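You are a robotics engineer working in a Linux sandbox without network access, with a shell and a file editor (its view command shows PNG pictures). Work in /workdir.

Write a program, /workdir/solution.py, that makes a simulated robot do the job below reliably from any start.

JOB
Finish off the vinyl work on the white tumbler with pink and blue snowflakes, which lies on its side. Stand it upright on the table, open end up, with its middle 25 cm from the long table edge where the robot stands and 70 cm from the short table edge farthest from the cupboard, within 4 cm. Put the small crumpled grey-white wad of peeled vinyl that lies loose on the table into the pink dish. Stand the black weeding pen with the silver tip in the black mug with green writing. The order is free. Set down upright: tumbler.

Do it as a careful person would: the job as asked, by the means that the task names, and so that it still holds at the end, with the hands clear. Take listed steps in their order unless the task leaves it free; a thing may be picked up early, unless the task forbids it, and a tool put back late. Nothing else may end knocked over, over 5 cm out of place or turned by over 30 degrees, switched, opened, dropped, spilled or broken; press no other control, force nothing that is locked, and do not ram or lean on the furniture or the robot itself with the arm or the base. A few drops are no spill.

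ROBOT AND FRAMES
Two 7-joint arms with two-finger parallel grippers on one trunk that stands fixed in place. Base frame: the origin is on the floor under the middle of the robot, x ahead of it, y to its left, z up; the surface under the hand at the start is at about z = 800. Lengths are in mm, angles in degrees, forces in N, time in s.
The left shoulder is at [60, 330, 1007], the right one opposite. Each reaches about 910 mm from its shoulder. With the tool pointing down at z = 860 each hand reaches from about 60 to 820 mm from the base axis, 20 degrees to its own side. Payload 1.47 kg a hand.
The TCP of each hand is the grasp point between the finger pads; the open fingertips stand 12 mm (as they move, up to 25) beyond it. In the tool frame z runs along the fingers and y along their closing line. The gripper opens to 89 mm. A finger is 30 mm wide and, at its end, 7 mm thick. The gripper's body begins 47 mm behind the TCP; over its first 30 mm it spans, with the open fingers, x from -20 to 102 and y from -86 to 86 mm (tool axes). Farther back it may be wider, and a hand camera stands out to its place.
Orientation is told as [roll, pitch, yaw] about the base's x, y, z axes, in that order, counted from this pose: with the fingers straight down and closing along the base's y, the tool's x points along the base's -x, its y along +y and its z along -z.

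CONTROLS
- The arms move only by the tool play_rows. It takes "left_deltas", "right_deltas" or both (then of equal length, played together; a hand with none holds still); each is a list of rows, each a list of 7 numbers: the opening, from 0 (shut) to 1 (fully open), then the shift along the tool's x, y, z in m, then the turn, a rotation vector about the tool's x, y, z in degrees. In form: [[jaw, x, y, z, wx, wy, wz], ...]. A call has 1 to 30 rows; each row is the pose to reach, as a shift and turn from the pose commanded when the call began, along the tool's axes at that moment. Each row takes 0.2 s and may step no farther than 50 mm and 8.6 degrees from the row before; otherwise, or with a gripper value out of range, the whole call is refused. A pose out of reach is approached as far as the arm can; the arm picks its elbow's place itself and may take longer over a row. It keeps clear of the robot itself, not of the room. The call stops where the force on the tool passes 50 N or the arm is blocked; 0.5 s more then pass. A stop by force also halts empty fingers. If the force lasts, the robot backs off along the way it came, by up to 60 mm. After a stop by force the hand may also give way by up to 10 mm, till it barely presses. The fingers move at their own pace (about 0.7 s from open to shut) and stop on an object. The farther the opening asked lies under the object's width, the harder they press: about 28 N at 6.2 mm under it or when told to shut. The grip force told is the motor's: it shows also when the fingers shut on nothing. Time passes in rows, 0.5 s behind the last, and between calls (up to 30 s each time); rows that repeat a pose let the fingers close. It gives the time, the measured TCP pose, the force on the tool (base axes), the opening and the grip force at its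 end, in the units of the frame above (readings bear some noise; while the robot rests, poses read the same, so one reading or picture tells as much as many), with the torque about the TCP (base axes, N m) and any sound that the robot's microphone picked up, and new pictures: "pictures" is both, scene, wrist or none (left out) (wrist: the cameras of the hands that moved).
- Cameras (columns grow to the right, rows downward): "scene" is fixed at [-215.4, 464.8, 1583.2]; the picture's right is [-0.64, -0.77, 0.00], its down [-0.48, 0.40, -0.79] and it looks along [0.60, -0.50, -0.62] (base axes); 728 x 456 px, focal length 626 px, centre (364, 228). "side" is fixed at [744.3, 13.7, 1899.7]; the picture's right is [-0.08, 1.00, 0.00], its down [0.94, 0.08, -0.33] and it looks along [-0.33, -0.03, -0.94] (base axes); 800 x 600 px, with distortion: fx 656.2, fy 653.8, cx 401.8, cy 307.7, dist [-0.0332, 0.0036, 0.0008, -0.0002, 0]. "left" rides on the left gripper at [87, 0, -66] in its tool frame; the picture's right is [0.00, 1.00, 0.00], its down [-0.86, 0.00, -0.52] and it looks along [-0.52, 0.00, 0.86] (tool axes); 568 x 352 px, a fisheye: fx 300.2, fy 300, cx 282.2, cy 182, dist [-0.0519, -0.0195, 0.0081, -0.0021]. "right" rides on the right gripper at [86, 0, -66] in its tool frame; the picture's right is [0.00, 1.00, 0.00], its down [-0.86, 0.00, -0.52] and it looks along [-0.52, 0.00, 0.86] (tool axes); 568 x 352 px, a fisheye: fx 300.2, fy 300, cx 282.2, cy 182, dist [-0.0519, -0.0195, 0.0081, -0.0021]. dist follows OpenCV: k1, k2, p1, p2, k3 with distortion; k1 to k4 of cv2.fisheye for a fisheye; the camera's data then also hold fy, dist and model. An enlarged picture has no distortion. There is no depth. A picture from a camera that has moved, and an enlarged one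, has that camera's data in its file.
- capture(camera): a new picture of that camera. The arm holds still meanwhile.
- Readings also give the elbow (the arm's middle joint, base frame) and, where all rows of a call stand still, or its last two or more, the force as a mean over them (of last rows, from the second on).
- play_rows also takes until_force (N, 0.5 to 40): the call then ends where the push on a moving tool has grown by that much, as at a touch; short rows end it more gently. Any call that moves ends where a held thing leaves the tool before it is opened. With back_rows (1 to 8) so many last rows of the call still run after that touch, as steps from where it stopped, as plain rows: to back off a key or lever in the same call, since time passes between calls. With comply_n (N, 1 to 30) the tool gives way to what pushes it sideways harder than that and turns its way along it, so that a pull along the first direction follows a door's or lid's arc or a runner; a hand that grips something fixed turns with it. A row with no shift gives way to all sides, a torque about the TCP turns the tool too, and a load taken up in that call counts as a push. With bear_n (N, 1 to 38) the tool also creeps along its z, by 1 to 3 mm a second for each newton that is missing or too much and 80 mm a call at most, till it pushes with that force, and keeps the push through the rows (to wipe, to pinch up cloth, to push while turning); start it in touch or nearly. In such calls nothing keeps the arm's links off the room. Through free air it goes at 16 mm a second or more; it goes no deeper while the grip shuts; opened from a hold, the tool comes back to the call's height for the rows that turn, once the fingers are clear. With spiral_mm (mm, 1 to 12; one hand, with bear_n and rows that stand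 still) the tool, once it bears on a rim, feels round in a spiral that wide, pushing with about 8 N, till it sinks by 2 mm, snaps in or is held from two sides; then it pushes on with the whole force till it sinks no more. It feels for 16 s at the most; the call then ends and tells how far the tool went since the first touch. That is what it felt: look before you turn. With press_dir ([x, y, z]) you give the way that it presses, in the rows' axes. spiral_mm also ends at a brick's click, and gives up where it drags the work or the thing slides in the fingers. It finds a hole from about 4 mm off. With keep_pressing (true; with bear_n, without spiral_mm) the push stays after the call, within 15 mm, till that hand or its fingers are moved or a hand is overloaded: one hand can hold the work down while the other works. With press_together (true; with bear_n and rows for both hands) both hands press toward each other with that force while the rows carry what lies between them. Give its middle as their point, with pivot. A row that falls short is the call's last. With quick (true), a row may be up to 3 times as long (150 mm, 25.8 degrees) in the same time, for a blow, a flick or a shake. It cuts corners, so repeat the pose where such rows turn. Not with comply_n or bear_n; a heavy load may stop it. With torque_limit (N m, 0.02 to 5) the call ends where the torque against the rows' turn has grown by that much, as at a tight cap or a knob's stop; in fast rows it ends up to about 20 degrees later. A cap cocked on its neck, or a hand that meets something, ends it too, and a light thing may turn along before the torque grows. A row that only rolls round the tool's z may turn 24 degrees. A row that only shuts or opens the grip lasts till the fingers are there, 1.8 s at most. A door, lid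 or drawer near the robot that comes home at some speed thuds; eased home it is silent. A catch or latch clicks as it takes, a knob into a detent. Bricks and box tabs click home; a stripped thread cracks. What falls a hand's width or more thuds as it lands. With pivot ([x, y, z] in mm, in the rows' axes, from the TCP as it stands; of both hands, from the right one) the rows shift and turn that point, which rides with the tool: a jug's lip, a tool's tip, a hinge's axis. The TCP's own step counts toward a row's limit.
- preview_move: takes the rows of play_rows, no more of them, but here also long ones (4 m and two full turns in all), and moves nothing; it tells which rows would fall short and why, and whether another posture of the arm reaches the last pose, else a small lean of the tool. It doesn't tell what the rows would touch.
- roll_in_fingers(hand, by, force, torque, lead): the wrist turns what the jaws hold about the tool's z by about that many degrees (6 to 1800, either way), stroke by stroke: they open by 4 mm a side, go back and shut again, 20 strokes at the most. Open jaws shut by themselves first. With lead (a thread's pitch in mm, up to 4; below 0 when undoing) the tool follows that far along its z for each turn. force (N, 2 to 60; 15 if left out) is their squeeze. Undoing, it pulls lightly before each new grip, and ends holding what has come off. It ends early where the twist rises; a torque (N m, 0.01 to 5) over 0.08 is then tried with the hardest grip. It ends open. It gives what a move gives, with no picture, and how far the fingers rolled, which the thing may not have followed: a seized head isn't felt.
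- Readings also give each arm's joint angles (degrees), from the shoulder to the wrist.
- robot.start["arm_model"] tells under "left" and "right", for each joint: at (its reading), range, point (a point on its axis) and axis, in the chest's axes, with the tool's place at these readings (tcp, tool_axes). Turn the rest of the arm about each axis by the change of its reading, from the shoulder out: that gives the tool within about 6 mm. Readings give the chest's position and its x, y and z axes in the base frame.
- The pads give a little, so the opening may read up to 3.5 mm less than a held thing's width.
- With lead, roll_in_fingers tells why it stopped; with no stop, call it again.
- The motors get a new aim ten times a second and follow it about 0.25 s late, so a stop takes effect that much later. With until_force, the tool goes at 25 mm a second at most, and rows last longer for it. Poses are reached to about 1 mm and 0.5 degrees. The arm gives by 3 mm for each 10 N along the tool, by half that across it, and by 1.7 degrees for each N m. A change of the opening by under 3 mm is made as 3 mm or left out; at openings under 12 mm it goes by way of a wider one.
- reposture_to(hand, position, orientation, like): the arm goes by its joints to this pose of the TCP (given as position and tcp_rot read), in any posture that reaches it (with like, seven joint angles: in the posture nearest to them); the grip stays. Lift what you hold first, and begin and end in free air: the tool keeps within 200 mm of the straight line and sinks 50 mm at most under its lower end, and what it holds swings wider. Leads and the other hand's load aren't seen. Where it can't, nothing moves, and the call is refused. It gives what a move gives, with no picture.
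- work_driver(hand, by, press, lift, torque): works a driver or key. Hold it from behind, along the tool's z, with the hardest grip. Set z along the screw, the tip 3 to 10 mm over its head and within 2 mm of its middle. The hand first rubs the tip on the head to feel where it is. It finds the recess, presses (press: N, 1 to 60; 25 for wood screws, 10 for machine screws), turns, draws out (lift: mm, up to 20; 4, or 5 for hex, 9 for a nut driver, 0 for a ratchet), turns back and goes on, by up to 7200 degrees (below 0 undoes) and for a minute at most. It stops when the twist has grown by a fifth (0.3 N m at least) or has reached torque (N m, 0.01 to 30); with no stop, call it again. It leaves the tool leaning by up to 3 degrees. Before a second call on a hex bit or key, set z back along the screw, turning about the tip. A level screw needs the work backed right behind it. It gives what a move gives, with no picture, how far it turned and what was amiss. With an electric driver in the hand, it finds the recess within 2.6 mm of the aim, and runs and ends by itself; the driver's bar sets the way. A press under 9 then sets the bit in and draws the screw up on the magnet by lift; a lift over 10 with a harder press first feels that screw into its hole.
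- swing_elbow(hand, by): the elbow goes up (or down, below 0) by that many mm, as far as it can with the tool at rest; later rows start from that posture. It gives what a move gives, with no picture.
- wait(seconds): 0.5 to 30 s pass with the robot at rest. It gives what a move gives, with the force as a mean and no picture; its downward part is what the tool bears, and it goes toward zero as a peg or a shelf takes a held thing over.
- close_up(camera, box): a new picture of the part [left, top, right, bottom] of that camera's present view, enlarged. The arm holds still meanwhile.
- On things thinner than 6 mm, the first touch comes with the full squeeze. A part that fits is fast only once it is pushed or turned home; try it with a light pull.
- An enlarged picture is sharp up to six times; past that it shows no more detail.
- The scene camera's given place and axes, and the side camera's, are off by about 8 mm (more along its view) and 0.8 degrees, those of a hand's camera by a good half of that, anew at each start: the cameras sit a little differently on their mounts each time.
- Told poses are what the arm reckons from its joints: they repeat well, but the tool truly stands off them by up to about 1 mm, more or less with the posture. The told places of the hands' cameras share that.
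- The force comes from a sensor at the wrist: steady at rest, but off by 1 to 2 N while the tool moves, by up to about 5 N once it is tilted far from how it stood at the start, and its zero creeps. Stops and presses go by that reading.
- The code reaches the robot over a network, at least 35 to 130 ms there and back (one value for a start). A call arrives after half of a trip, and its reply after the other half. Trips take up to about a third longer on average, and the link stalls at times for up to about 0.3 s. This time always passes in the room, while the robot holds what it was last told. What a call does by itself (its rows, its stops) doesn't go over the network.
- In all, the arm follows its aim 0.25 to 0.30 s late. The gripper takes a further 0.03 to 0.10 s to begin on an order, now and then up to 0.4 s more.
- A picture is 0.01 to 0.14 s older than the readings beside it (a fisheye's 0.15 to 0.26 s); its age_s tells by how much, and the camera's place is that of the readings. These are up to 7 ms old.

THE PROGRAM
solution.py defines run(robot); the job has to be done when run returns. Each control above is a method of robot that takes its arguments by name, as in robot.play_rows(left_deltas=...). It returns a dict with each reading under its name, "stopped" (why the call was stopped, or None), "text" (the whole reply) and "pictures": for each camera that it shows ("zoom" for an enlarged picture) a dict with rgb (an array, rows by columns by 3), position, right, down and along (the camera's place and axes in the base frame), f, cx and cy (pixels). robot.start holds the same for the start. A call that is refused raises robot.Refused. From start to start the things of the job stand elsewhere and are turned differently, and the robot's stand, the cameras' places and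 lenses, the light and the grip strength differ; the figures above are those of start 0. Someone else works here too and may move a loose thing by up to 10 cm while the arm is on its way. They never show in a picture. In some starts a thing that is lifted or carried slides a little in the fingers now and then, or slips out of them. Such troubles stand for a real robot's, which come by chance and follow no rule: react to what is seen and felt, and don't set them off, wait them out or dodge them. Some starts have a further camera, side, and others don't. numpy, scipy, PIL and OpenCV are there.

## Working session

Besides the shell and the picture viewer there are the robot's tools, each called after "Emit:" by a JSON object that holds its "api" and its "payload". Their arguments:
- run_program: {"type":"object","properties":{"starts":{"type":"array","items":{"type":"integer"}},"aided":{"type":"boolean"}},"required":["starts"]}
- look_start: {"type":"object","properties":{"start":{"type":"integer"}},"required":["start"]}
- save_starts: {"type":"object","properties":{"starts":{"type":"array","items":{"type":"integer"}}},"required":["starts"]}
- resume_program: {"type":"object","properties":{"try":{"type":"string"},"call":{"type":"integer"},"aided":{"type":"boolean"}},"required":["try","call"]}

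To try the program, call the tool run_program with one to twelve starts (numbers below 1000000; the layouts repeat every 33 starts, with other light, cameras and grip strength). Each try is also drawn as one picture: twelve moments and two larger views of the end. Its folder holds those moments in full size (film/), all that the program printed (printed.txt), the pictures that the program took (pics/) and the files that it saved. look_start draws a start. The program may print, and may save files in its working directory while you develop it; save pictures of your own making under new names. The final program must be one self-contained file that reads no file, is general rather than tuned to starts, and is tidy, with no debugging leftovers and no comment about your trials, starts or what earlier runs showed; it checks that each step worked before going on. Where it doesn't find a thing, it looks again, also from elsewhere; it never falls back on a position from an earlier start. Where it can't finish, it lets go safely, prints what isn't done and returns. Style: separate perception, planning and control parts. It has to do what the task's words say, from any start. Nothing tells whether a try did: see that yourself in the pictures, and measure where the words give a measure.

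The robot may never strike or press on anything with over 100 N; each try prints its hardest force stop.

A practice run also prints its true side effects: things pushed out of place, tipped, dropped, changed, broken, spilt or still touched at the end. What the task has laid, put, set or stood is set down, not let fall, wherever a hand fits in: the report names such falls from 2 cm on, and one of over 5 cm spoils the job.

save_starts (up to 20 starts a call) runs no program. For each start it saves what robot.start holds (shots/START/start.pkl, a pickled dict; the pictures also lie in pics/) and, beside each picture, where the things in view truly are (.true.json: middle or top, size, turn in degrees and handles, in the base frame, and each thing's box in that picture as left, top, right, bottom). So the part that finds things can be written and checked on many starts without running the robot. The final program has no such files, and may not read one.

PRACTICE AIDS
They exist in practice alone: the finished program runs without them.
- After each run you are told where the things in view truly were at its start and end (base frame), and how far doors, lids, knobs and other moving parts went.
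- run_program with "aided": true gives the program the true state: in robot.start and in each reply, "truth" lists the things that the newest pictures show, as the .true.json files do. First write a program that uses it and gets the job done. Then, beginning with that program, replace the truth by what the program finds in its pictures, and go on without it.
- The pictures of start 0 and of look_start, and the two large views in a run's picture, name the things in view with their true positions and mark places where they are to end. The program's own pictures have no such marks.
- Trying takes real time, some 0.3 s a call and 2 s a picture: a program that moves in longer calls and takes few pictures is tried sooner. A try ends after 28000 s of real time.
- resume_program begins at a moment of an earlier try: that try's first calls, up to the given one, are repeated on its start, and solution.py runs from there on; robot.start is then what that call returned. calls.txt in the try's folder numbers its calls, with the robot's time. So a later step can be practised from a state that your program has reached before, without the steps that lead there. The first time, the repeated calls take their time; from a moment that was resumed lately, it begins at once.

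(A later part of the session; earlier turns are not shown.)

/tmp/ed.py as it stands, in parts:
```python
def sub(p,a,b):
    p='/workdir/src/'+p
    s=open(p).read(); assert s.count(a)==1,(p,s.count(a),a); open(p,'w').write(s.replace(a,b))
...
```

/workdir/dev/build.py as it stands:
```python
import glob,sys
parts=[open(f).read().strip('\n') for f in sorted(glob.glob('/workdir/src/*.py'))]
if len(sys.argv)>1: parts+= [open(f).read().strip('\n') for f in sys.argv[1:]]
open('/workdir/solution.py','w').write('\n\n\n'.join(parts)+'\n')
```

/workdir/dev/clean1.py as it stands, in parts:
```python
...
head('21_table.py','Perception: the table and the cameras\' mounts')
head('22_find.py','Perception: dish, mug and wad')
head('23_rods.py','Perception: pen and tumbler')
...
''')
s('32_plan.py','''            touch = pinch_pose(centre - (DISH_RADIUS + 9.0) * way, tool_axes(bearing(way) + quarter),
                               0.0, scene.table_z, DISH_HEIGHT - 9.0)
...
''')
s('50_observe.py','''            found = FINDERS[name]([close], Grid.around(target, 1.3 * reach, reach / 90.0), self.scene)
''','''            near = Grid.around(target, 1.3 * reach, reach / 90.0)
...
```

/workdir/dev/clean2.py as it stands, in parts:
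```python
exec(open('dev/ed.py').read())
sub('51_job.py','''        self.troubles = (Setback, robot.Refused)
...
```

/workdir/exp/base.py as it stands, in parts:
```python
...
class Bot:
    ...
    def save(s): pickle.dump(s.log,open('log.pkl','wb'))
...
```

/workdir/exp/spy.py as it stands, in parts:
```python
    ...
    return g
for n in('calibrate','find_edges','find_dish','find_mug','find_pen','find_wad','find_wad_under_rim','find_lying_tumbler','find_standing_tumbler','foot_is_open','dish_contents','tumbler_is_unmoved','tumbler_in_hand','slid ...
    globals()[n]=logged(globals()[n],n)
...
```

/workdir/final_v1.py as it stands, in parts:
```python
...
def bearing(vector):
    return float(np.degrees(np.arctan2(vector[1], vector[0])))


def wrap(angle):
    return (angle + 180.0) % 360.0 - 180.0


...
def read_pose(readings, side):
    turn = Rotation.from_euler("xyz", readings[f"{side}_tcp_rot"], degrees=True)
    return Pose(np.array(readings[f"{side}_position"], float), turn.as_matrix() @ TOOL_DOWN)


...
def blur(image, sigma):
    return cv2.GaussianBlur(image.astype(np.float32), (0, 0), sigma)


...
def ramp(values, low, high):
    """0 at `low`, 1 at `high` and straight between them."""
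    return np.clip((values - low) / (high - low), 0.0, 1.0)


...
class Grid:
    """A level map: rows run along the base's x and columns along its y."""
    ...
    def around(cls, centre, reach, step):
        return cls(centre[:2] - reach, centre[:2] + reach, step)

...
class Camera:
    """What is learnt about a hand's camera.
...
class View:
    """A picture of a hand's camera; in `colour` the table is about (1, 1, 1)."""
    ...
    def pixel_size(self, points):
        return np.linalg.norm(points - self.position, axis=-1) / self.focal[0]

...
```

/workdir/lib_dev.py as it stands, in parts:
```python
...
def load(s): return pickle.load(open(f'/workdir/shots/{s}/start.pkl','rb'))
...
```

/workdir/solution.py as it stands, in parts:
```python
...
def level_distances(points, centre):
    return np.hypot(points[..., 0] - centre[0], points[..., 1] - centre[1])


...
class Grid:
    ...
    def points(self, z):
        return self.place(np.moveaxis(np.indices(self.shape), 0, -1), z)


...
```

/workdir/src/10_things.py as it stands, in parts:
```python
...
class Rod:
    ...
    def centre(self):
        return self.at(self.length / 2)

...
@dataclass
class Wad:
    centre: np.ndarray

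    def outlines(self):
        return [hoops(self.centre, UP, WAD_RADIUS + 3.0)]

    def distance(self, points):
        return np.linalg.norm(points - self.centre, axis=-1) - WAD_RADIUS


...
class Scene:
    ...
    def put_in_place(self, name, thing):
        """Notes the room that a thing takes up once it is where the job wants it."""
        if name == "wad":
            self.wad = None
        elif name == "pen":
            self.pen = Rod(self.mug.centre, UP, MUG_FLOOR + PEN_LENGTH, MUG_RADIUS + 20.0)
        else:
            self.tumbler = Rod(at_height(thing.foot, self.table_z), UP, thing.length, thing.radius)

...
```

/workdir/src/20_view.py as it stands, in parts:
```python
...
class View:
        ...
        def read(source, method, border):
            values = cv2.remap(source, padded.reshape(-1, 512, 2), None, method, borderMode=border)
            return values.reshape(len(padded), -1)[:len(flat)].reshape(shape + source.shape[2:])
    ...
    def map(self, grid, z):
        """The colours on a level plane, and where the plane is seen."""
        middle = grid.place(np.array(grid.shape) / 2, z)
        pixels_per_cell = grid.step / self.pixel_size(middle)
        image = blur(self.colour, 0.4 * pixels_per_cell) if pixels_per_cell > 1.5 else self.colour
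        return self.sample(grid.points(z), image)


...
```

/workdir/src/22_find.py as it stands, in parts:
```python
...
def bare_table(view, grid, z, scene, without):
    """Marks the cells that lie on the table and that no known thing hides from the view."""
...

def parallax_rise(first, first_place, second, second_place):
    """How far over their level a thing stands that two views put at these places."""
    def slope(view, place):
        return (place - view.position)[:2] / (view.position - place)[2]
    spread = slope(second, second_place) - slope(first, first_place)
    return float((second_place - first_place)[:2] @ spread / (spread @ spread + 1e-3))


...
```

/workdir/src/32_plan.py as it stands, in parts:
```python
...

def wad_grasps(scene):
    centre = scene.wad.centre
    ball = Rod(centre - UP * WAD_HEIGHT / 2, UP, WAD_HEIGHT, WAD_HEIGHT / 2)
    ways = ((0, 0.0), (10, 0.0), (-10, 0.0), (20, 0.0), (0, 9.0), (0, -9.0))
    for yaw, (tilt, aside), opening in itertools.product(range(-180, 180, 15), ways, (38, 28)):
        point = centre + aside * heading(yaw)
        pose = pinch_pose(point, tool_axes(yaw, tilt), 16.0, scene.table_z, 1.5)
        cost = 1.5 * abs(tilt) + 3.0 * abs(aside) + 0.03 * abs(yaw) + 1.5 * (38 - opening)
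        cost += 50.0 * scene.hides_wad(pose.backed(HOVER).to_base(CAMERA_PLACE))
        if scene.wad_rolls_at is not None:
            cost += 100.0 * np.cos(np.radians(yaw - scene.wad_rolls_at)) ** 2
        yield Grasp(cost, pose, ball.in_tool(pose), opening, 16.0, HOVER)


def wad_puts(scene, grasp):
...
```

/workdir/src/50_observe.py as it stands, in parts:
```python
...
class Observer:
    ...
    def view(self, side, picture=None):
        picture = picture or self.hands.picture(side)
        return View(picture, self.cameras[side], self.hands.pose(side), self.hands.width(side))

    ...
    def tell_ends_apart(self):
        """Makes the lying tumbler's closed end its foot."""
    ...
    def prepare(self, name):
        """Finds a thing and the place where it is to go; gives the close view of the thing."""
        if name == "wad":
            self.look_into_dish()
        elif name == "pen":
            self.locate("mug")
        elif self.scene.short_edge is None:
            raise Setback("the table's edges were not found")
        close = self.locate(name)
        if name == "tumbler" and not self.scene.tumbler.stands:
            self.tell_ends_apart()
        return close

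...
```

View /workdir/dev/a.png

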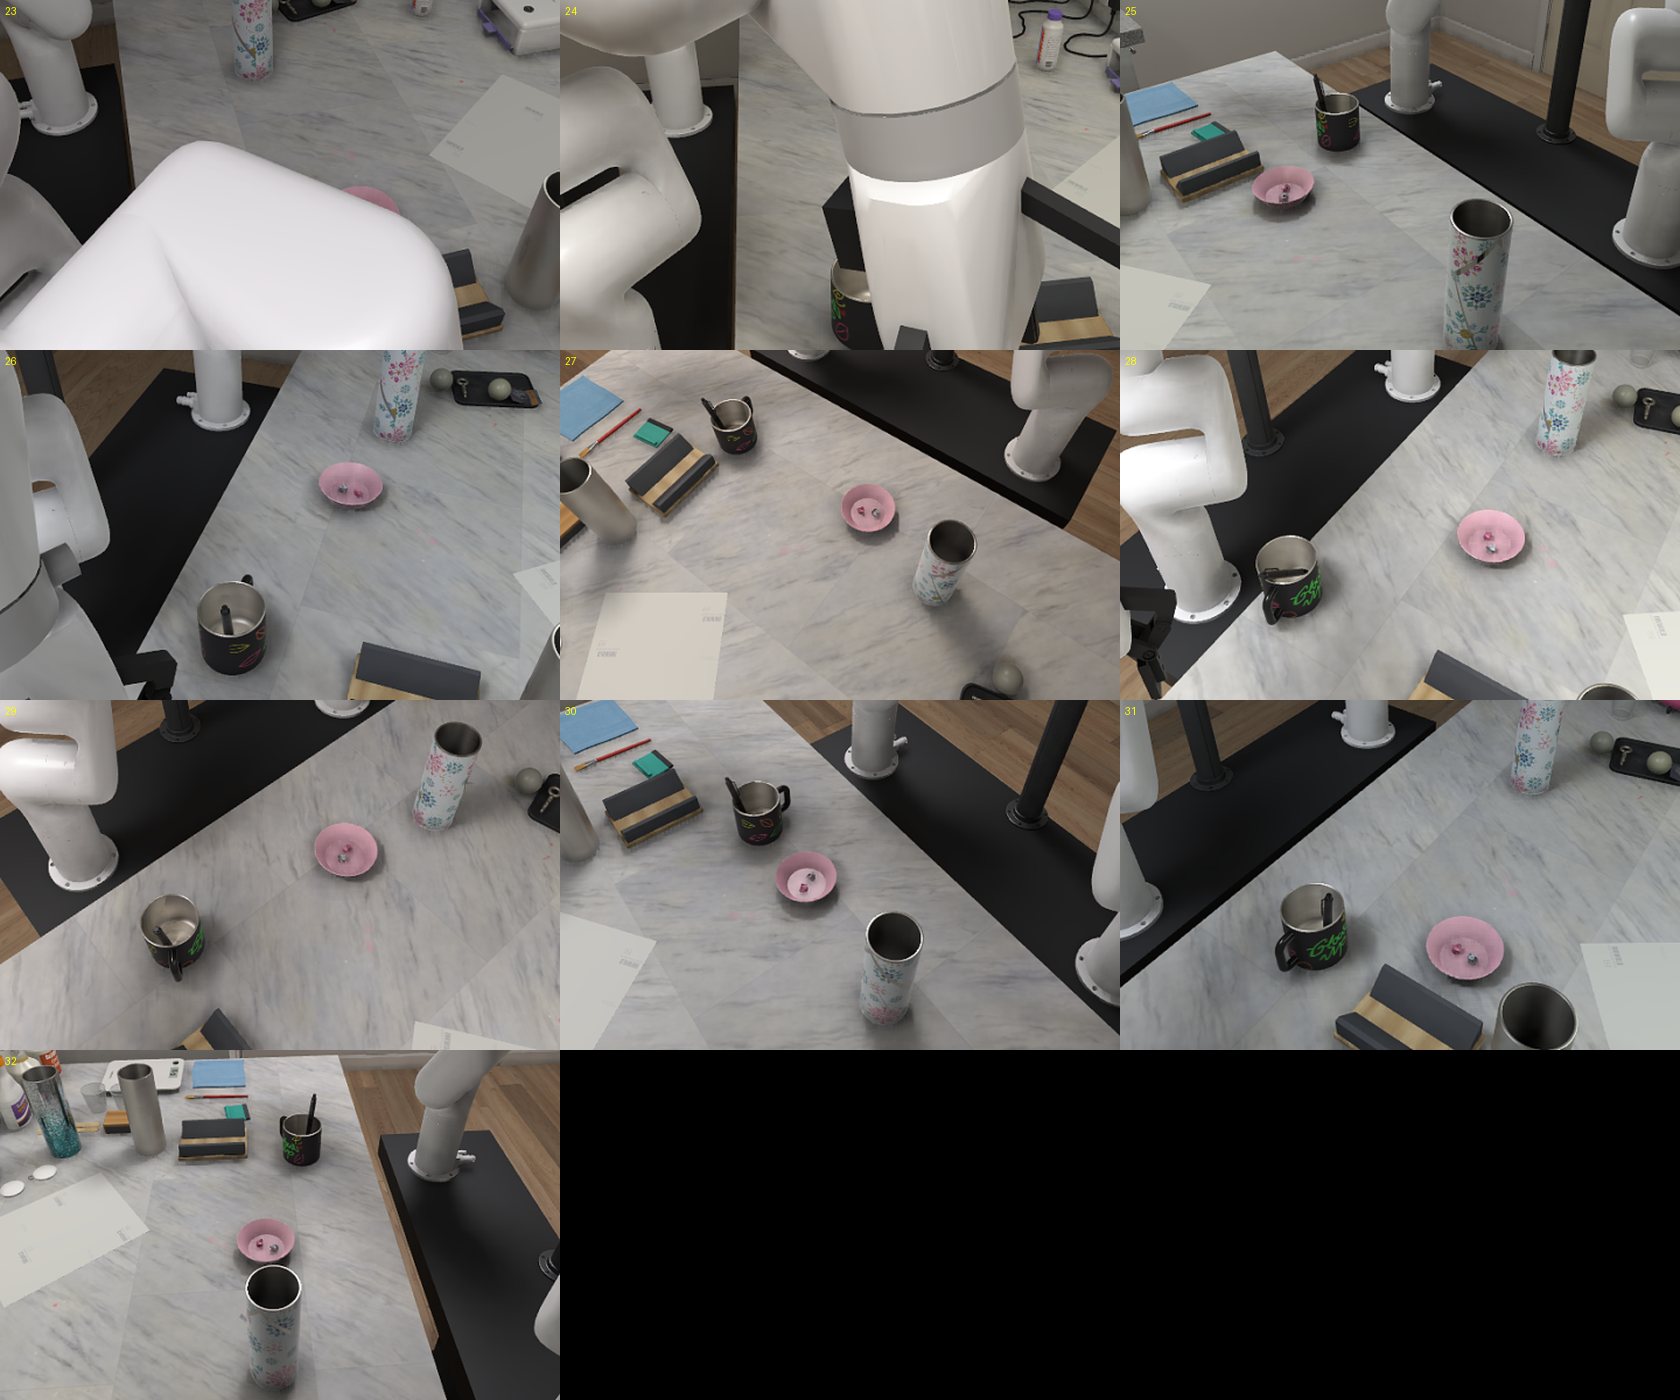

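```bash
cd /workdir && python3 - <<'EOF'
from PIL import Image, ImageDraw
import glob
W,H=568,352
M=Image.new('RGB',(W*2,H*2))
for k,s in enumerate((23,24,26,31)):
    fs=sorted(glob.glob(f'runs/037_start{s}/pics/*.png'))
    fs=[f for f in fs if 'zoom' not in f]
    im=Image.open(fs[-1]).convert('RGB').resize((W,H))
    ImageDraw.Draw(im).text((250,5),f'{s} {fs[-1][-16:]}',fill='yellow')
    M.paste(im,(k%2*W,k//2*H))
M.save('dev/a.png')
EOF
cat > dev/wadstat.py <<'EOF'
import re,glob,sys
rows=[]
for f in sorted(glob.glob('runs/0*/trace.txt')):
    if len(sys.argv)>1 and not any(f.startswith('runs/'+a) for a in sys.argv[1:]): continue
    L=open(f).read().split('\n')
    for i,l in enumerate(L):
        if not l.startswith('confirm wad'): continue
        v=next((L[j] for j in range(i,max(i-5,0),-1) if L[j].startswith('VIEW')),None)
        t=next((j for j in range(i,min(i+8,len(L))) if L[j].startswith('lower_to_touch')),None)
        if not v or t is None: continue
        m=re.search(r'P\[\s*([-\d.]+)\s+([-\d.]+)\s+[-\d.]+\s*\] x(-?\d+) z(-?\d+) t(\d+)',L[t])
        if not m: continue
        x,y,yaw,_,tl=map(float,m.groups())
        ws=[tuple(map(float,w)) for w in re.findall(r'wad\[(-?\d+),(-?\d+),(\d+)\](-?\d+)/(\d+)',v)]
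        if not ws: continue
        w=min(ws,key=lambda w:(w[0]-x)**2+(w[1]-y)**2)
        seq=[];out='ok'
        for j in range(t+1,min(t+40,len(L))):
            if L[j].startswith('SETBACK'): out=L[j][17:50]; break
            if L[j].startswith('carry_to_place'): break
            mm=re.search(r'F \[[^,]*, [^,]*, ([-\d.]+)\] w ([\d.]+) ([\d.]+)',L[j])
            if mm and float(mm[3])>1 and len(seq)<3: seq.append(f'{mm[2]}/{float(mm[3]):.0f}/{float(mm[1]):.0f}')
        rows.append((w[4]>10,(yaw-w[3])%180,(yaw-w[3])%360,w[4],tl,f[5:16],' '.join(seq),out))
for r in sorted(rows): print(*[int(v) if isinstance(v,float) else v for v in r[1:]])
EOF
python3 dev/wadstat.py | cut -c1-110
```

```text
5 5 0 0 010_start0/ 15.3/18/0 15.5/28/0 15.5/28/0 the wad slipped out of the finger
5 5 0 0 028_start50  the fingers did not get down besi
6 6 0 10 030_start50 14.3/17/-0 11.2/28/6 0.0/21/-0 the wad slipped out of the finger
7 187 0 0 016_start21 15.2/4/0 15.2/17/0 15.2/20/0 the wad slipped out of the finger
7 187 0 0 032_start54 15.5/17/0 15.5/28/0 15.5/28/0 ok
15 15 0 0 030_start47 14.3/15/4 the wad began to roll between the
16 16 0 0 015_start14 15.3/15/3 14.8/28/3 14.8/28/-0 ok
16 16 0 0 021_start47 0.0/22/0 the fingers did not close on the 
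16 16 0 0 030_start47 0.0/22/0 the fingers did not close on the 
16 16 0 0 031_start47 14.8/18/2 the wad began to roll between the
17 17 0 0 021_start47 14.3/16/4 the wad began to roll between the
18 18 0 0 012_start8/ 0.0/22/-0 the fingers did not close on the 
18 18 0 0 021_start41 0.0/22/0 the fingers did not close on the 
18 18 0 0 030_start41 15.3/16/2 the wad began to roll between the
18 18 0 0 031_start41 15.6/15/2 15.3/28/2 15.0/28/-0 test')
18 18 0 0 034_start74 12.7/13/5 the wad began to roll between the
20 20 0 0 012_start8/ 14.3/19/2 12.5/28/5 11.7/28/-0 ok
21 21 0 0 021_start41 15.0/17/3 the wad began to roll between the
21 201 0 0 016_start18 14.9/16/2 0.0/22/-0 the fingers did not close on the 
24 204 0 0 011_start4/ 0.0/20/-0 the fingers did not close on the 
24 204 0 0 012_start4/ 14.8/17/2 15.1/28/1 15.1/28/-1 the wad slipped out of the finger
25 25 0 0 032_start41 15.6/16/0 15.0/28/2 15.0/28/0 ok
26 206 0 0 016_start18 14.3/17/3 14.0/27/3 0.0/21/-0 the wad slipped out of the finger
29 29 0 0 010_start0/ 16.8/2/0 15.5/17/2 15.3/28/3 the wad slipped out of the finger
33 33 0 10 016_start16 14.5/17/1 13.9/28/3 13.9/28/0 ok
33 213 0 0 021_start43 14.8/16/4 the wad began to roll between the
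34 214 0 0 011_start4/ 16.8/2/-1 16.8/15/-1 16.8/28/-1 the wad slipped out of the finger
38 38 0 0 016_start16 16.8/16/0 16.8/28/-0 16.8/28/-0 the wad slipped out of the finger
40 40 0 0 021_start46 16.8/2/-0 16.8/16/-0 16.8/28/-0 the wad slipped out of the finger
42 222 0 0 029_start42 16.8/1/-0 16.8/21/-0 16.8/20/-0 ok
49 49 0 0 015_start15  the fingers did not close on the 
49 49 0 0 021_start48 17.1/3/0 the wad began to roll between the
50 50 0 0 028_start50  the fingers did not get down besi
53 53 0 0 021_start49 16.5/2/1 15.2/16/3 the wad began to roll between the
56 236 0 0 016_start19 14.3/10/0 the fingers did not close on the 
65 245 0 0 021_start45 16.6/18/-0 16.6/28/-0 16.6/28/-0 ok
65 245 0 0 029_start45 16.6/2/0 16.6/17/-0 16.6/28/-0 test')
72 72 0 0 021_start44 0.0/22/-0 the fingers did not close on the 
74 254 0 0 011_start0/ 0.0/22/0 the fingers did not close on the 
76 256 0 0 016_start16 0.0/21/0 the fingers did not close on the 
77 77 0 0 016_start17 16.8/2/0 16.8/18/0 16.8/28/0 ok
77 77 0 0 021_start50 16.8/1/-0 16.8/18/-0 16.8/28/-0 ok
77 77 0 0 028_start50 16.8/2/-0 16.8/16/-0 16.8/28/-0 test')
77 77 0 0 029_start50 16.8/2/-0 16.8/17/-0 16.8/28/-0 test')
77 77 0 0 030_start50 16.8/2/0 16.8/17/0 16.8/28/0 test')
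77 77 0 0 031_start50 16.8/2/0 16.8/18/0 16.8/28/0 test')
78 78 0 0 016_start20 16.7/2/0 16.7/18/0 16.7/28/1 ok
78 78 0 0 032_start53 16.7/1/0 16.7/17/0 16.7/20/0 ok
80 260 0 0 015_start12 16.8/2/-0 16.8/16/-0 16.8/24/-0 ok
80 260 0 0 028_start45 16.6/1/-0 16.6/17/-0 16.6/28/-0 test')
83 263 0 0 020_start18 16.7/2/-0 16.7/18/-0 16.7/28/-0 ok
84 264 0 0 032_start52 16.8/17/-0 16.8/28/-0 16.8/28/-0 ok
85 85 0 0 032_start55 16.8/2/0 16.8/17/-0 16.8/20/0 ok
86 266 0 0 012_start7/ 16.7/2/0 16.7/18/0 16.7/22/0 ok
86 266 0 0 021_start40 16.8/3/0 16.8/18/0 16.8/28/0 ok
86 266 0 0 032_start40 0.0/21/-0 the fingers did not close on the 
86 266 0 0 032_start52 0.0/23/0 the fingers did not close on the 
90 90 0 0 031_start50 16.8/17/1 16.8/28/1 16.8/28/0 ok
90 270 0 0 010_start0/ 16.8/2/1 16.8/18/0 16.8/28/0 ok
93 93 0 0 011_start2/ 16.3/1/0 16.3/14/0 16.3/28/-0 ok
93 93 0 0 020_start35 16.8/1/0 16.3/18/0 16.3/20/0 ok
95 275 0 0 028_start50  the fingers did not get down besi
97 277 0 0 032_start51 16.4/20/0 16.4/22/0 16.4/23/0 ok
100 100 0 0 034_start74 16.1/15/0 16.1/28/0 16.1/28/0 ok
104 104 0 0 021_start47 15.7/18/0 15.7/28/0 14.3/28/0 the wad slipped out of the finger
104 104 0 0 030_start47 14.3/17/0 13.7/28/1 13.7/28/-0 ok
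104 284 0 0 031_start47 15.7/16/0 14.3/28/0 0.0/22/0 the wad slipped out of the finger
106 106 0 0 011_start3/ 14.4/16/0 14.4/28/0 14.4/28/0 ok
106 106 0 0 012_start9/ 15.6/16/0 15.6/28/-0 15.6/28/0 ok
106 106 0 0 020_start36 15.6/19/0 15.6/23/0 15.6/23/0 ok
106 106 0 0 021_start42 15.6/20/-0 15.6/21/0 15.6/21/-0 ok
106 106 0 0 028_start42 15.6/19/0 15.6/21/-0 15.6/21/0 test')
106 106 0 0 029_start42 0.0/16/0 the fingers did not close on the 
107 107 0 0 021_start41 15.3/15/0 15.0/28/0 15.0/28/-0 ok
107 107 0 0 030_start41 15.6/18/0 15.0/28/0 15.0/28/0 test')
110 110 0 0 028_start50  the fingers did not get down besi
113 293 0 0 012_start6/ 14.3/18/0 13.6/28/2 13.6/28/0 ok
113 293 0 0 021_start39 0.0/18/0 the fingers did not close on the 
113 293 0 0 032_start39 14.8/4/-0 13.9/20/-0 13.9/22/0 ok
116 116 0 0 021_start43 13.7/2/-0 13.7/16/-0 13.7/28/-0 ok
116 296 0 0 016_start19 13.6/4/2 13.6/16/0 13.6/28/0 ok
116 296 0 0 021_start39 14.5/2/0 13.9/22/0 13.9/22/0 ok
116 296 0 0 031_start41 13.9/18/0 13.6/28/1 13.6/28/1 ok
117 117 0 0 021_start46 13.6/3/1 13.6/16/0 13.6/28/0 ok
118 118 0 0 029_start42 14.0/2/-0 14.0/20/0 14.0/20/0 test')
119 299 0 0 016_start18 13.5/1/-0 13.5/16/-0 13.5/28/-0 ok
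119 299 0 0 032_start40 13.7/2/0 13.7/17/0 13.7/27/0 ok
123 123 0 0 012_start5/ 13.6/18/-0 13.6/28/-0 13.6/28/0 ok
123 123 0 0 015_start10 13.7/2/2 13.7/17/0 13.7/28/0 ok
123 123 0 0 020_start38 13.7/21/-0 13.7/21/0 13.7/21/0 ok
130 130 0 0 021_start44 13.2/3/-0 13.2/16/0 13.7/27/-0 ok
132 132 0 0 015_start11 13.7/18/1 13.7/28/0 13.7/28/0 ok
138 138 0 0 011_start1/ 14.0/17/-0 14.0/28/-0 14.0/28/-0 ok
138 138 0 0 020_start34 14.0/16/0 14.0/26/-0 14.0/27/0 ok
139 139 0 0 031_start50 0.0/22/0 the fingers did not close on the 
140 320 0 0 028_start50  the fingers did not get down besi
145 325 0 0 021_start49 14.8/17/0 14.8/28/0 14.8/28/-0 ok
155 155 0 0 028_start50  the fingers did not get down besi
161 161 0 0 016_start22 14.8/17/1 14.4/28/3 14.4/27/0 ok
161 161 0 0 031_start50 14.0/18/4 12.3/28/4 0.0/22/0 the wad slipped out of the finger
161 161 0 0 032_start55 13.9/2/3 12.9/7/6 the wad began to roll between the
164 344 0 0 015_start13 14.3/17/2 14.1/28/4 14.1/28/-0 ok
169 169 0 0 015_start15 14.1/16/3 14.1/28/3 13.7/28/-0 ok
169 169 0 0 021_start48 14.7/17/2 15.3/27/0 15.3/27/-0 ok
170 350 0 0 029_start45 15.5/16/0 15.5/28/0 15.5/28/0 ok
172 172 0 0 011_start0/ 15.5/14/0 15.5/28/0 15.5/28/0 ok
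173 353 0 0 010_start0/ 15.5/15/0 15.3/28/0 15.3/28/0 the wad slipped out of the finger
174 174 0 0 020_start37 15.6/5/0 15.2/18/1 15.2/22/1 ok
175 175 0 0 016_start18 14.3/16/2 0.0/22/-2 the fingers did not close on the 
175 175 0 0 020_start18 14.9/17/2 the wad began to roll between the
175 175 0 0 032_start51 15.7/16/0 12.8/23/5 12.8/23/0 the wad slipped out of the finger
177 177 0 0 031_start50 14.8/14/2 the wad began to roll between the
179 359 0 0 021_start46 0.0/22/0 the fingers did not close on the 
22 202 156 0 021_start47 15.7/18/-0 15.7/28/-0 15.7/28/-0 ok
41 41 154 0 031_start47 14.8/16/2 the wad began to roll between the
116 296 154 0 011_start4/ 17.7/20/1 17.7/28/1 17.7/28/1 ok
119 119 121 0 016_start21 15.9/17/0 15.9/20/0 15.9/20/-0 ok
125 125 154 0 031_start47 17.6/28/0 17.6/28/0 17.6/28/0 ok
137 137 154 0 031_start47 17.6/20/0 17.6/28/0 17.6/28/0 test')
```

View /workdir/dev/a.png

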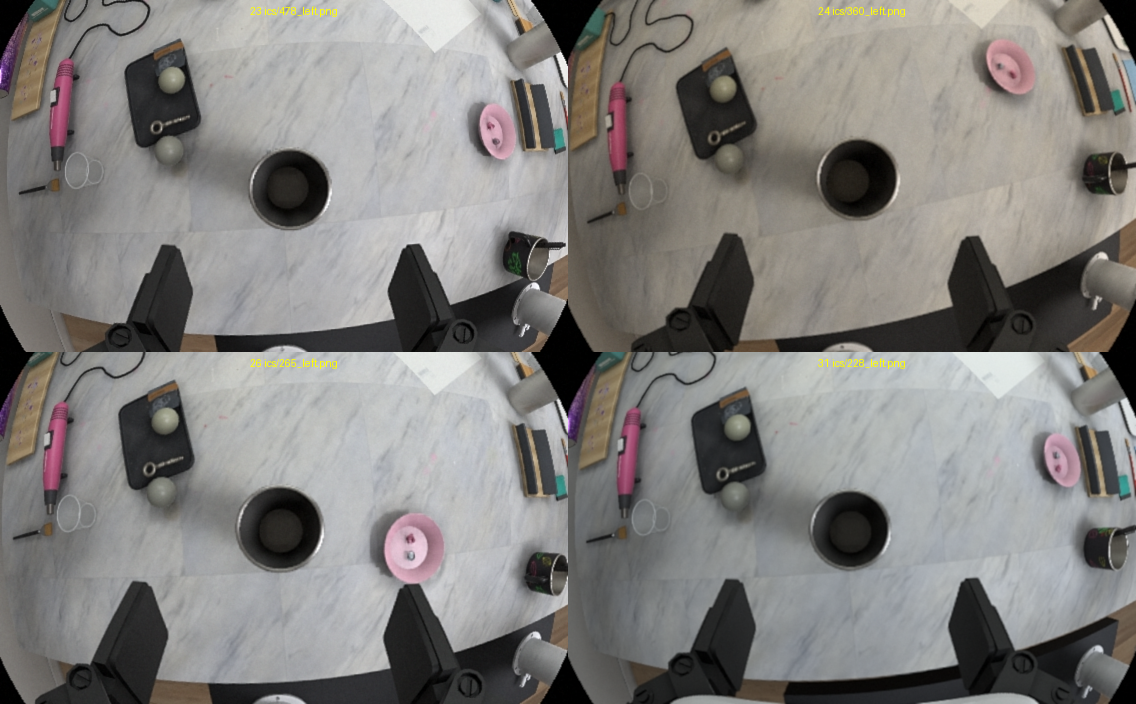

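```bash
cd /workdir && cat > dev/wadset.py <<'EOF'
import sys,re,glob,pickle,numpy as np
sys.path.insert(0,'/workdir')
from final_v1 import *
out=[]
for f in sorted(glob.glob('runs/0*/log.pkl')):
    d=f[:-8]
    try:
        LOG=pickle.load(open(f,'rb')); cal,z,edges=pickle.load(open(d+'/cal.pkl','rb'))
    except Exception as e: continue
    L=open(d+'/trace.txt').read().split('\n')
    last=None
    for i,l in enumerate(L):
        if not l.startswith('VIEW'): continue
        ws=[tuple(map(float,w)) for w in re.findall(r'wad\[(-?\d+),(-?\d+),(\d+)\](-?\d+)/(\d+)',l)]
        if 'zoom' not in l: last=ws
        k=int(l.split()[1]); 
        if i+1>=len(L) or not L[i+1].startswith('find_wad -> [') or not last: continue
        if not ('zoom' in l or ' take' in l): continue
        c=np.array([float(v) for v in re.search(r'\[([^\]]*)\]',L[i+1])[1].split()])
        w=min(last,key=lambda w:(w[0]-c[0])**2+(w[1]-c[1])**2)
        if np.hypot(w[0]-c[0],w[1]-c[1])>8: continue
        e=LOG[k]; cam=Camera(e['cam'],*cal[e['cam']])
        v=View(e['pic'],cam,read_pose(e['st'],e['cam']),e['st'][e['cam']+'_grip_width'])
        g=Grid.around(c,24.0,0.25); col,seen=v.map(g,z+6)
        off=v.position-c
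        out.append(dict(run=d[5:],tag=e['tag'],col=col,seen=seen,yaw=w[3],tilt=w[4],off=off,px=float(v.pixel_size(c)),err=np.array(w[:2])-c[:2]))
pickle.dump(out,open('dev/wadset.pkl','wb')); print(len(out))
import collections; print(collections.Counter((('take' if 'take' in o['tag'] else 'slant' if 'lies' in o['tag'] else 'top'),int(np.degrees(np.arctan2(np.hypot(*o['off'][:2]),o['off'][2]))//10*10),round(o['px'],1)) for o in out))
EOF
python3 dev/wadset.py && python3 - <<'EOF'
import pickle,numpy as np,cv2
S=[o for o in pickle.load(open('/workdir/dev/wadset.pkl','rb')) if 'take' not in o['tag'] and 'lies' not in o['tag'] and o['tilt']<10]
seen=set();T=[]
for o in S:
    key=o['run'].split('_')[1]
    if key in seen: continue
    seen.add(key)
    M=cv2.getRotationMatrix2D((96,96),-o['yaw'],1.0)
    im=cv2.warpAffine(np.clip(o['col']*170,0,255).astype(np.uint8),M,(193,193))[32:160,32:160]
    T.append(im)
T=T[:40]; T+= [np.zeros_like(T[0])]*(-len(T)%10)
cv2.imwrite('/workdir/dev/a.png',np.vstack([np.hstack(T[i:i+10]) for i in range(0,len(T),10)])[...,::-1])
EOF
```

```text
337
Counter({('top', 10, 0.2): 92, ('take', 20, 0.6): 82, ('top', 0, 0.2): 64, ('slant', 40, 0.2): 38, ('slant', 30, 0.2): 18, ('take', 30, 0.6): 16, ('top', 30, 0.2): 12, ('take', 20, 0.5): 10, ('top', 20, 0.2): 3, ('take', 30, 0.5): 1, ('take', 10, 0.6): 1})
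```

View /workdir/dev/a.png

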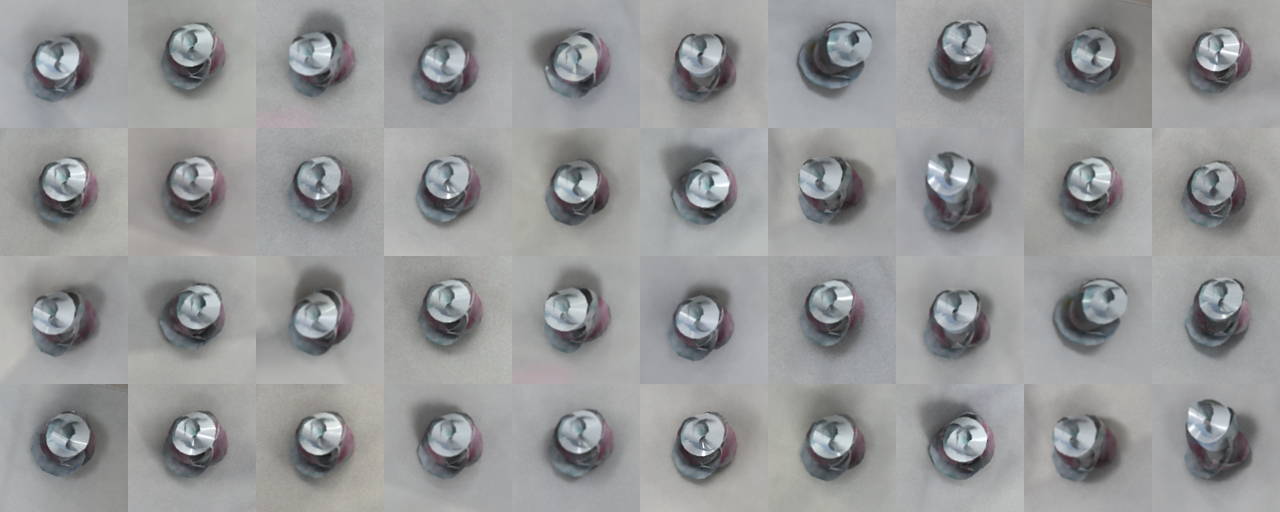

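```bash
cd /workdir && cat > dev/flap.py <<'EOF'
import pickle,numpy as np,sys
sys.path.insert(0,'/workdir')
from final_v1 import *
S=pickle.load(open('/workdir/dev/wadset.pkl','rb'))
off=(np.moveaxis(np.indices((193,193)),0,-1)-96)*0.25; R=np.hypot(off[...,0],off[...,1])
def est(o,lo,hi,rmin,rmax,floor):
    c=blur(o['col'],3.0)
    red=(c[...,0]-c[...,1])/(c[...,1]+floor)
    red-=np.median(red[(R>14)&(R<22)&o['seen']])
    w=ramp(red,lo,hi)*(R<rmax)*(R>rmin)
    v=(w[...,None]*off/(R[...,None]+1e-3)).sum((0,1))*0.0625
    return bearing(v),np.hypot(*v)
for kind in ('top','slant'):
  sel=[o for o in S if o['tilt']<10 and ('take' if 'take' in o['tag'] else 'slant' if 'lies' in o['tag'] else 'top')==kind]
  for p in [(0.08,0.25,0,13,0.0),(0.05,0.15,4,13,0.3),(0.08,0.2,5,13,0.3),(0.03,0.12,6,13,0.5),(0.05,0.15,0,13,1.0)]:
    r=np.array([est(o,*p) for o in sel]); d=wrap(r[:,0]-[o['yaw'] for o in sel])
    m=np.median(d); e=np.abs(wrap(d-m))
    print(kind,p,len(sel),'median',round(m),'err pct',np.percentile(e,[50,80,90,95,100]).round(),'size',np.percentile(r[:,1],[0,5,50,100]).round(1))
sel=[o for o in S if o['tilt']>=10 and 'take' not in o['tag'] and 'lies' not in o['tag']]
for o in sel: b,s=est(o,0.05,0.15,4,13,0.3); print(o['run'],o['tilt'],round(wrap(b-o['yaw'])),round(s,1))
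EOF
python3 dev/flap.py
```

```text
Traceback (most recent call last):
  File "/workdir/dev/flap.py", line 16, in <module>
    r=np.array([est(o,*p) for o in sel]); d=wrap(r[:,0]-[o['yaw'] for o in sel])
                ~~~^^^^^^
  File "/workdir/dev/flap.py", line 9, in est
    red-=np.median(red[(R>14)&(R<22)&o['seen']])
                       ~~~~~~~~~~~~~^~~~~~~~~~
ValueError: operands could not be broadcast together with shapes (193,193) (193,192) 
```

```bash
cd /workdir && python3 - <<'EOF'
t=open('dev/flap.py').read()
t=t.replace("(193,193)","(192,192)").replace("c=blur(o['col'],3.0)","c=blur(o['col'][:192,:192],3.0)").replace("&o['seen']]","&o['seen'][:192,:192]]")
open('dev/flap.py','w').write(t)
EOF
python3 dev/flap.py
```

```text
top (0.08, 0.25, 0, 13, 0.0) 160 median 85 err pct [ 17.  47.  86. 147. 177.] size [  0.    0.2   8.7 107. ]
top (0.05, 0.15, 4, 13, 0.3) 160 median 90 err pct [ 15.  51.  88. 148. 175.] size [  0.    0.2   9.  109.7]
top (0.08, 0.2, 5, 13, 0.3) 160 median 90 err pct [ 17.  89. 102. 153. 177.] size [  0.    0.    3.4 101.5]
top (0.03, 0.12, 6, 13, 0.5) 160 median 96 err pct [ 13.  83. 103. 159. 165.] size [  0.    0.4   8.5 107.3]
top (0.05, 0.15, 0, 13, 1.0) 160 median 91 err pct [ 16.  90. 114. 155. 179.] size [ 0.   0.   1.3 87.7]
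slant (0.08, 0.25, 0, 13, 0.0) 52 median 28 err pct [ 43.  90.  99. 117. 145.] size [ 0.   0.   4.4 18.1]
slant (0.05, 0.15, 4, 13, 0.3) 52 median 47 err pct [ 59.  84. 101. 116. 130.] size [ 0.   0.   3.  20.5]
slant (0.08, 0.2, 5, 13, 0.3) 52 median 42 err pct [ 60.  85. 136. 141. 172.] size [ 0.   0.   0.5 15.1]
slant (0.03, 0.12, 6, 13, 0.5) 52 median 16 err pct [ 66. 108. 123. 129. 163.] size [ 0.   0.   2.3 21.7]
slant (0.05, 0.15, 0, 13, 1.0) 52 median 47 err pct [ 59.  92. 116. 132. 161.] size [ 0.   0.   0.1 11.9]
011_start4 154.0 -140 21.2
016_start21 121.0 -19 17.4
016_start21 121.0 -37 11.9
021_start47 156.0 29 53.7
021_start47 156.0 35 57.6
021_start47 156.0 10 77.0
031_start47 154.0 -88 18.3
031_start47 154.0 -69 10.9
031_start47 154.0 -73 11.8
031_start47 154.0 -41 126.5
031_start47 154.0 -124 23.6
```

```bash
cd /workdir && cat >> dev/flap.py <<'EOF'
print()
sel=[o for o in S if o['tilt']<10 and 'take' not in o['tag'] and 'lies' not in o['tag']]
r=np.array([est(o,0.05,0.15,4,13,0.3) for o in sel]); d=wrap(r[:,0]-[o['yaw'] for o in sel]-90)
for lo,hi in((0,1),(1,2),(2,4),(4,8),(8,16),(16,30),(30,200)):
    k=(r[:,1]>=lo)&(r[:,1]<hi); print(lo,hi,k.sum(),np.sort(d[k]).round().astype(int).tolist())
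bad=[(o,dd,rr) for o,dd,rr in zip(sel,d,r[:,1]) if abs(dd)>40]
T=[];seen=set()
for o,dd,rr in bad:
    key=(o['run'].split('_')[1],round(dd/30))
    if key in seen: continue
    seen.add(key)
    M=cv2.getRotationMatrix2D((96,96),-o['yaw'],1.0)
    im=cv2.warpAffine(np.clip(o['col']*170,0,255).astype(np.uint8),M,(193,193))[32:160,32:160].copy()
    cv2.putText(im,f"{o['run'][:3]}{o['run'][9:]} {dd:.0f} {rr:.0f}",(1,10),0,0.35,(255,255,0))
    T.append(im)
T+= [np.zeros_like(T[0])]*(-len(T)%10)
cv2.imwrite('/workdir/dev/a.png',np.vstack([np.hstack(T[i:i+10]) for i in range(0,len(T),10)])[...,::-1])
EOF
python3 dev/flap.py | tail -7
```

```text
0 1 18 [-157, -157, -155, -154, -154, -148, -75, -25, -21, -7, 0, 2, 7, 9, 10, 11, 12, 167]
1 2 1 [-32]
2 4 10 [-176, -96, -90, -60, -48, -30, -27, -12, 28, 33]
4 8 41 [-72, -60, -56, -54, -16, -15, -13, -13, -12, -11, -10, -9, -7, -6, -4, -2, -1, 0, 0, 0, 2, 4, 9, 9, 13, 13, 13, 14, 14, 15, 17, 19, 20, 23, 25, 26, 26, 26, 27, 27, 27]
8 16 54 [-74, -24, -22, -21, -20, -12, -10, -6, -5, -4, -4, -3, -2, -1, -1, -1, 0, 0, 0, 0, 1, 1, 1, 1, 1, 1, 2, 2, 2, 3, 3, 4, 4, 5, 5, 5, 6, 6, 6, 6, 7, 7, 7, 8, 8, 8, 10, 15, 15, 16, 16, 16, 17, 18]
16 30 5 [-42, -22, 1, 3, 7]
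30 200 31 [-153, -108, -94, -90, -89, -89, -87, -51, -50, -50, -50, -50, -50, -38, -37, -37, -36, -36, -36, -35, -35, -35, -31, 70, 85, 86, 87, 87, 88, 88, 89]
```

View /workdir/dev/a.png

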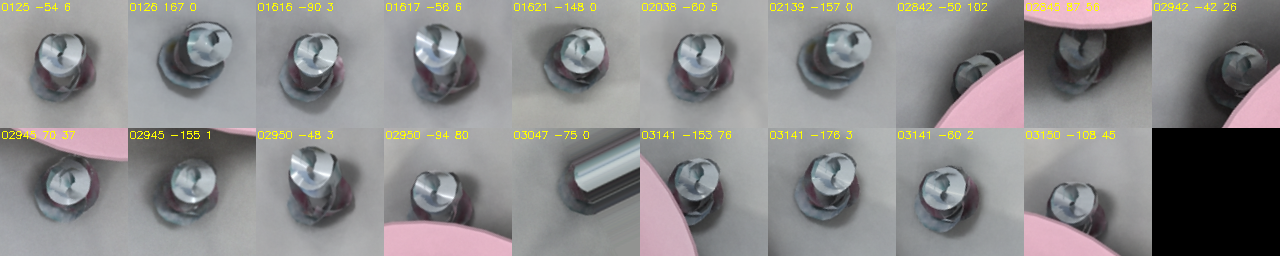

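```bash
cd /workdir && cat > dev/flap_edit.py <<'EOF'
exec(open('dev/ed.py').read())
sub('10_things.py','''class Wad:
    centre: np.ndarray
''','''class Wad:
    """`flap` is the bearing of the pink flap that sticks out at its foot, if it was seen."""
    centre: np.ndarray
    flap: float = None
''')
sub('22_find.py','''def parallax_rise(''','''def find_flap(view, wad, scene):
    grid, z = Grid.around(wad.centre, 22.0, 0.5), wad.centre[2]
    colour, seen = view.map(grid, z)
    seen &= bare_table(view, grid, z, scene, "wad")
    red, green, _ = np.moveaxis(blur(colour, 1.5), -1, 0)
    pink = (red - green) / (green + 0.3)
    radius = level_distances(grid.points(z), wad.centre)
    fringe = seen & (radius > 4.0) & (radius < 13.0)
    if not fringe.any():
        return None
    outward = (grid.points(z) - wad.centre)[fringe] / radius[fringe, None]
    toward = ramp(pink[fringe] - np.median(pink[seen]), 0.05, 0.15) @ outward * grid.step ** 2
    return bearing(toward) if np.linalg.norm(toward) > 4.0 else None


def parallax_rise(''')
sub('32_plan.py','''def wad_grasps(scene):
    centre''','''def wad_grasps(scene):
    """Crosswise to the flap: fingers that close along it meet the wad unevenly and roll it."""
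    centre''')
sub('32_plan.py','''            cost += 100.0 * np.cos(np.radians(yaw - scene.wad_rolls_at)) ** 2
''','''            cost += 100.0 * np.cos(np.radians(yaw - scene.wad_rolls_at)) ** 2
        elif scene.wad.flap is not None:
            cost += 80.0 * np.sin(np.radians(yaw - scene.wad.flap - 15.0)) ** 2
''')
sub('50_observe.py','''        if name == "tumbler" and not self.scene.tumbler.stands:
            self.tell_ends_apart()
''','''        if name == "wad":
            self.scene.wad.flap = find_flap(close, self.scene.wad, self.scene)
        elif name == "tumbler" and not self.scene.tumbler.stands:
            self.tell_ends_apart()
''')
EOF
python3 dev/flap_edit.py && sed -i "s/'find_wad_under_rim','find_lying/'find_wad_under_rim','find_flap','find_lying/" exp/spy.py && python3 dev/build.py && python3 dev/lint.py && python3 dev/build.py exp/spy.py && python3 -c "import ast;ast.parse(open('solution.py').read())"
```

```text
attrs never read set()
long [] trailing [] blank3 0
```

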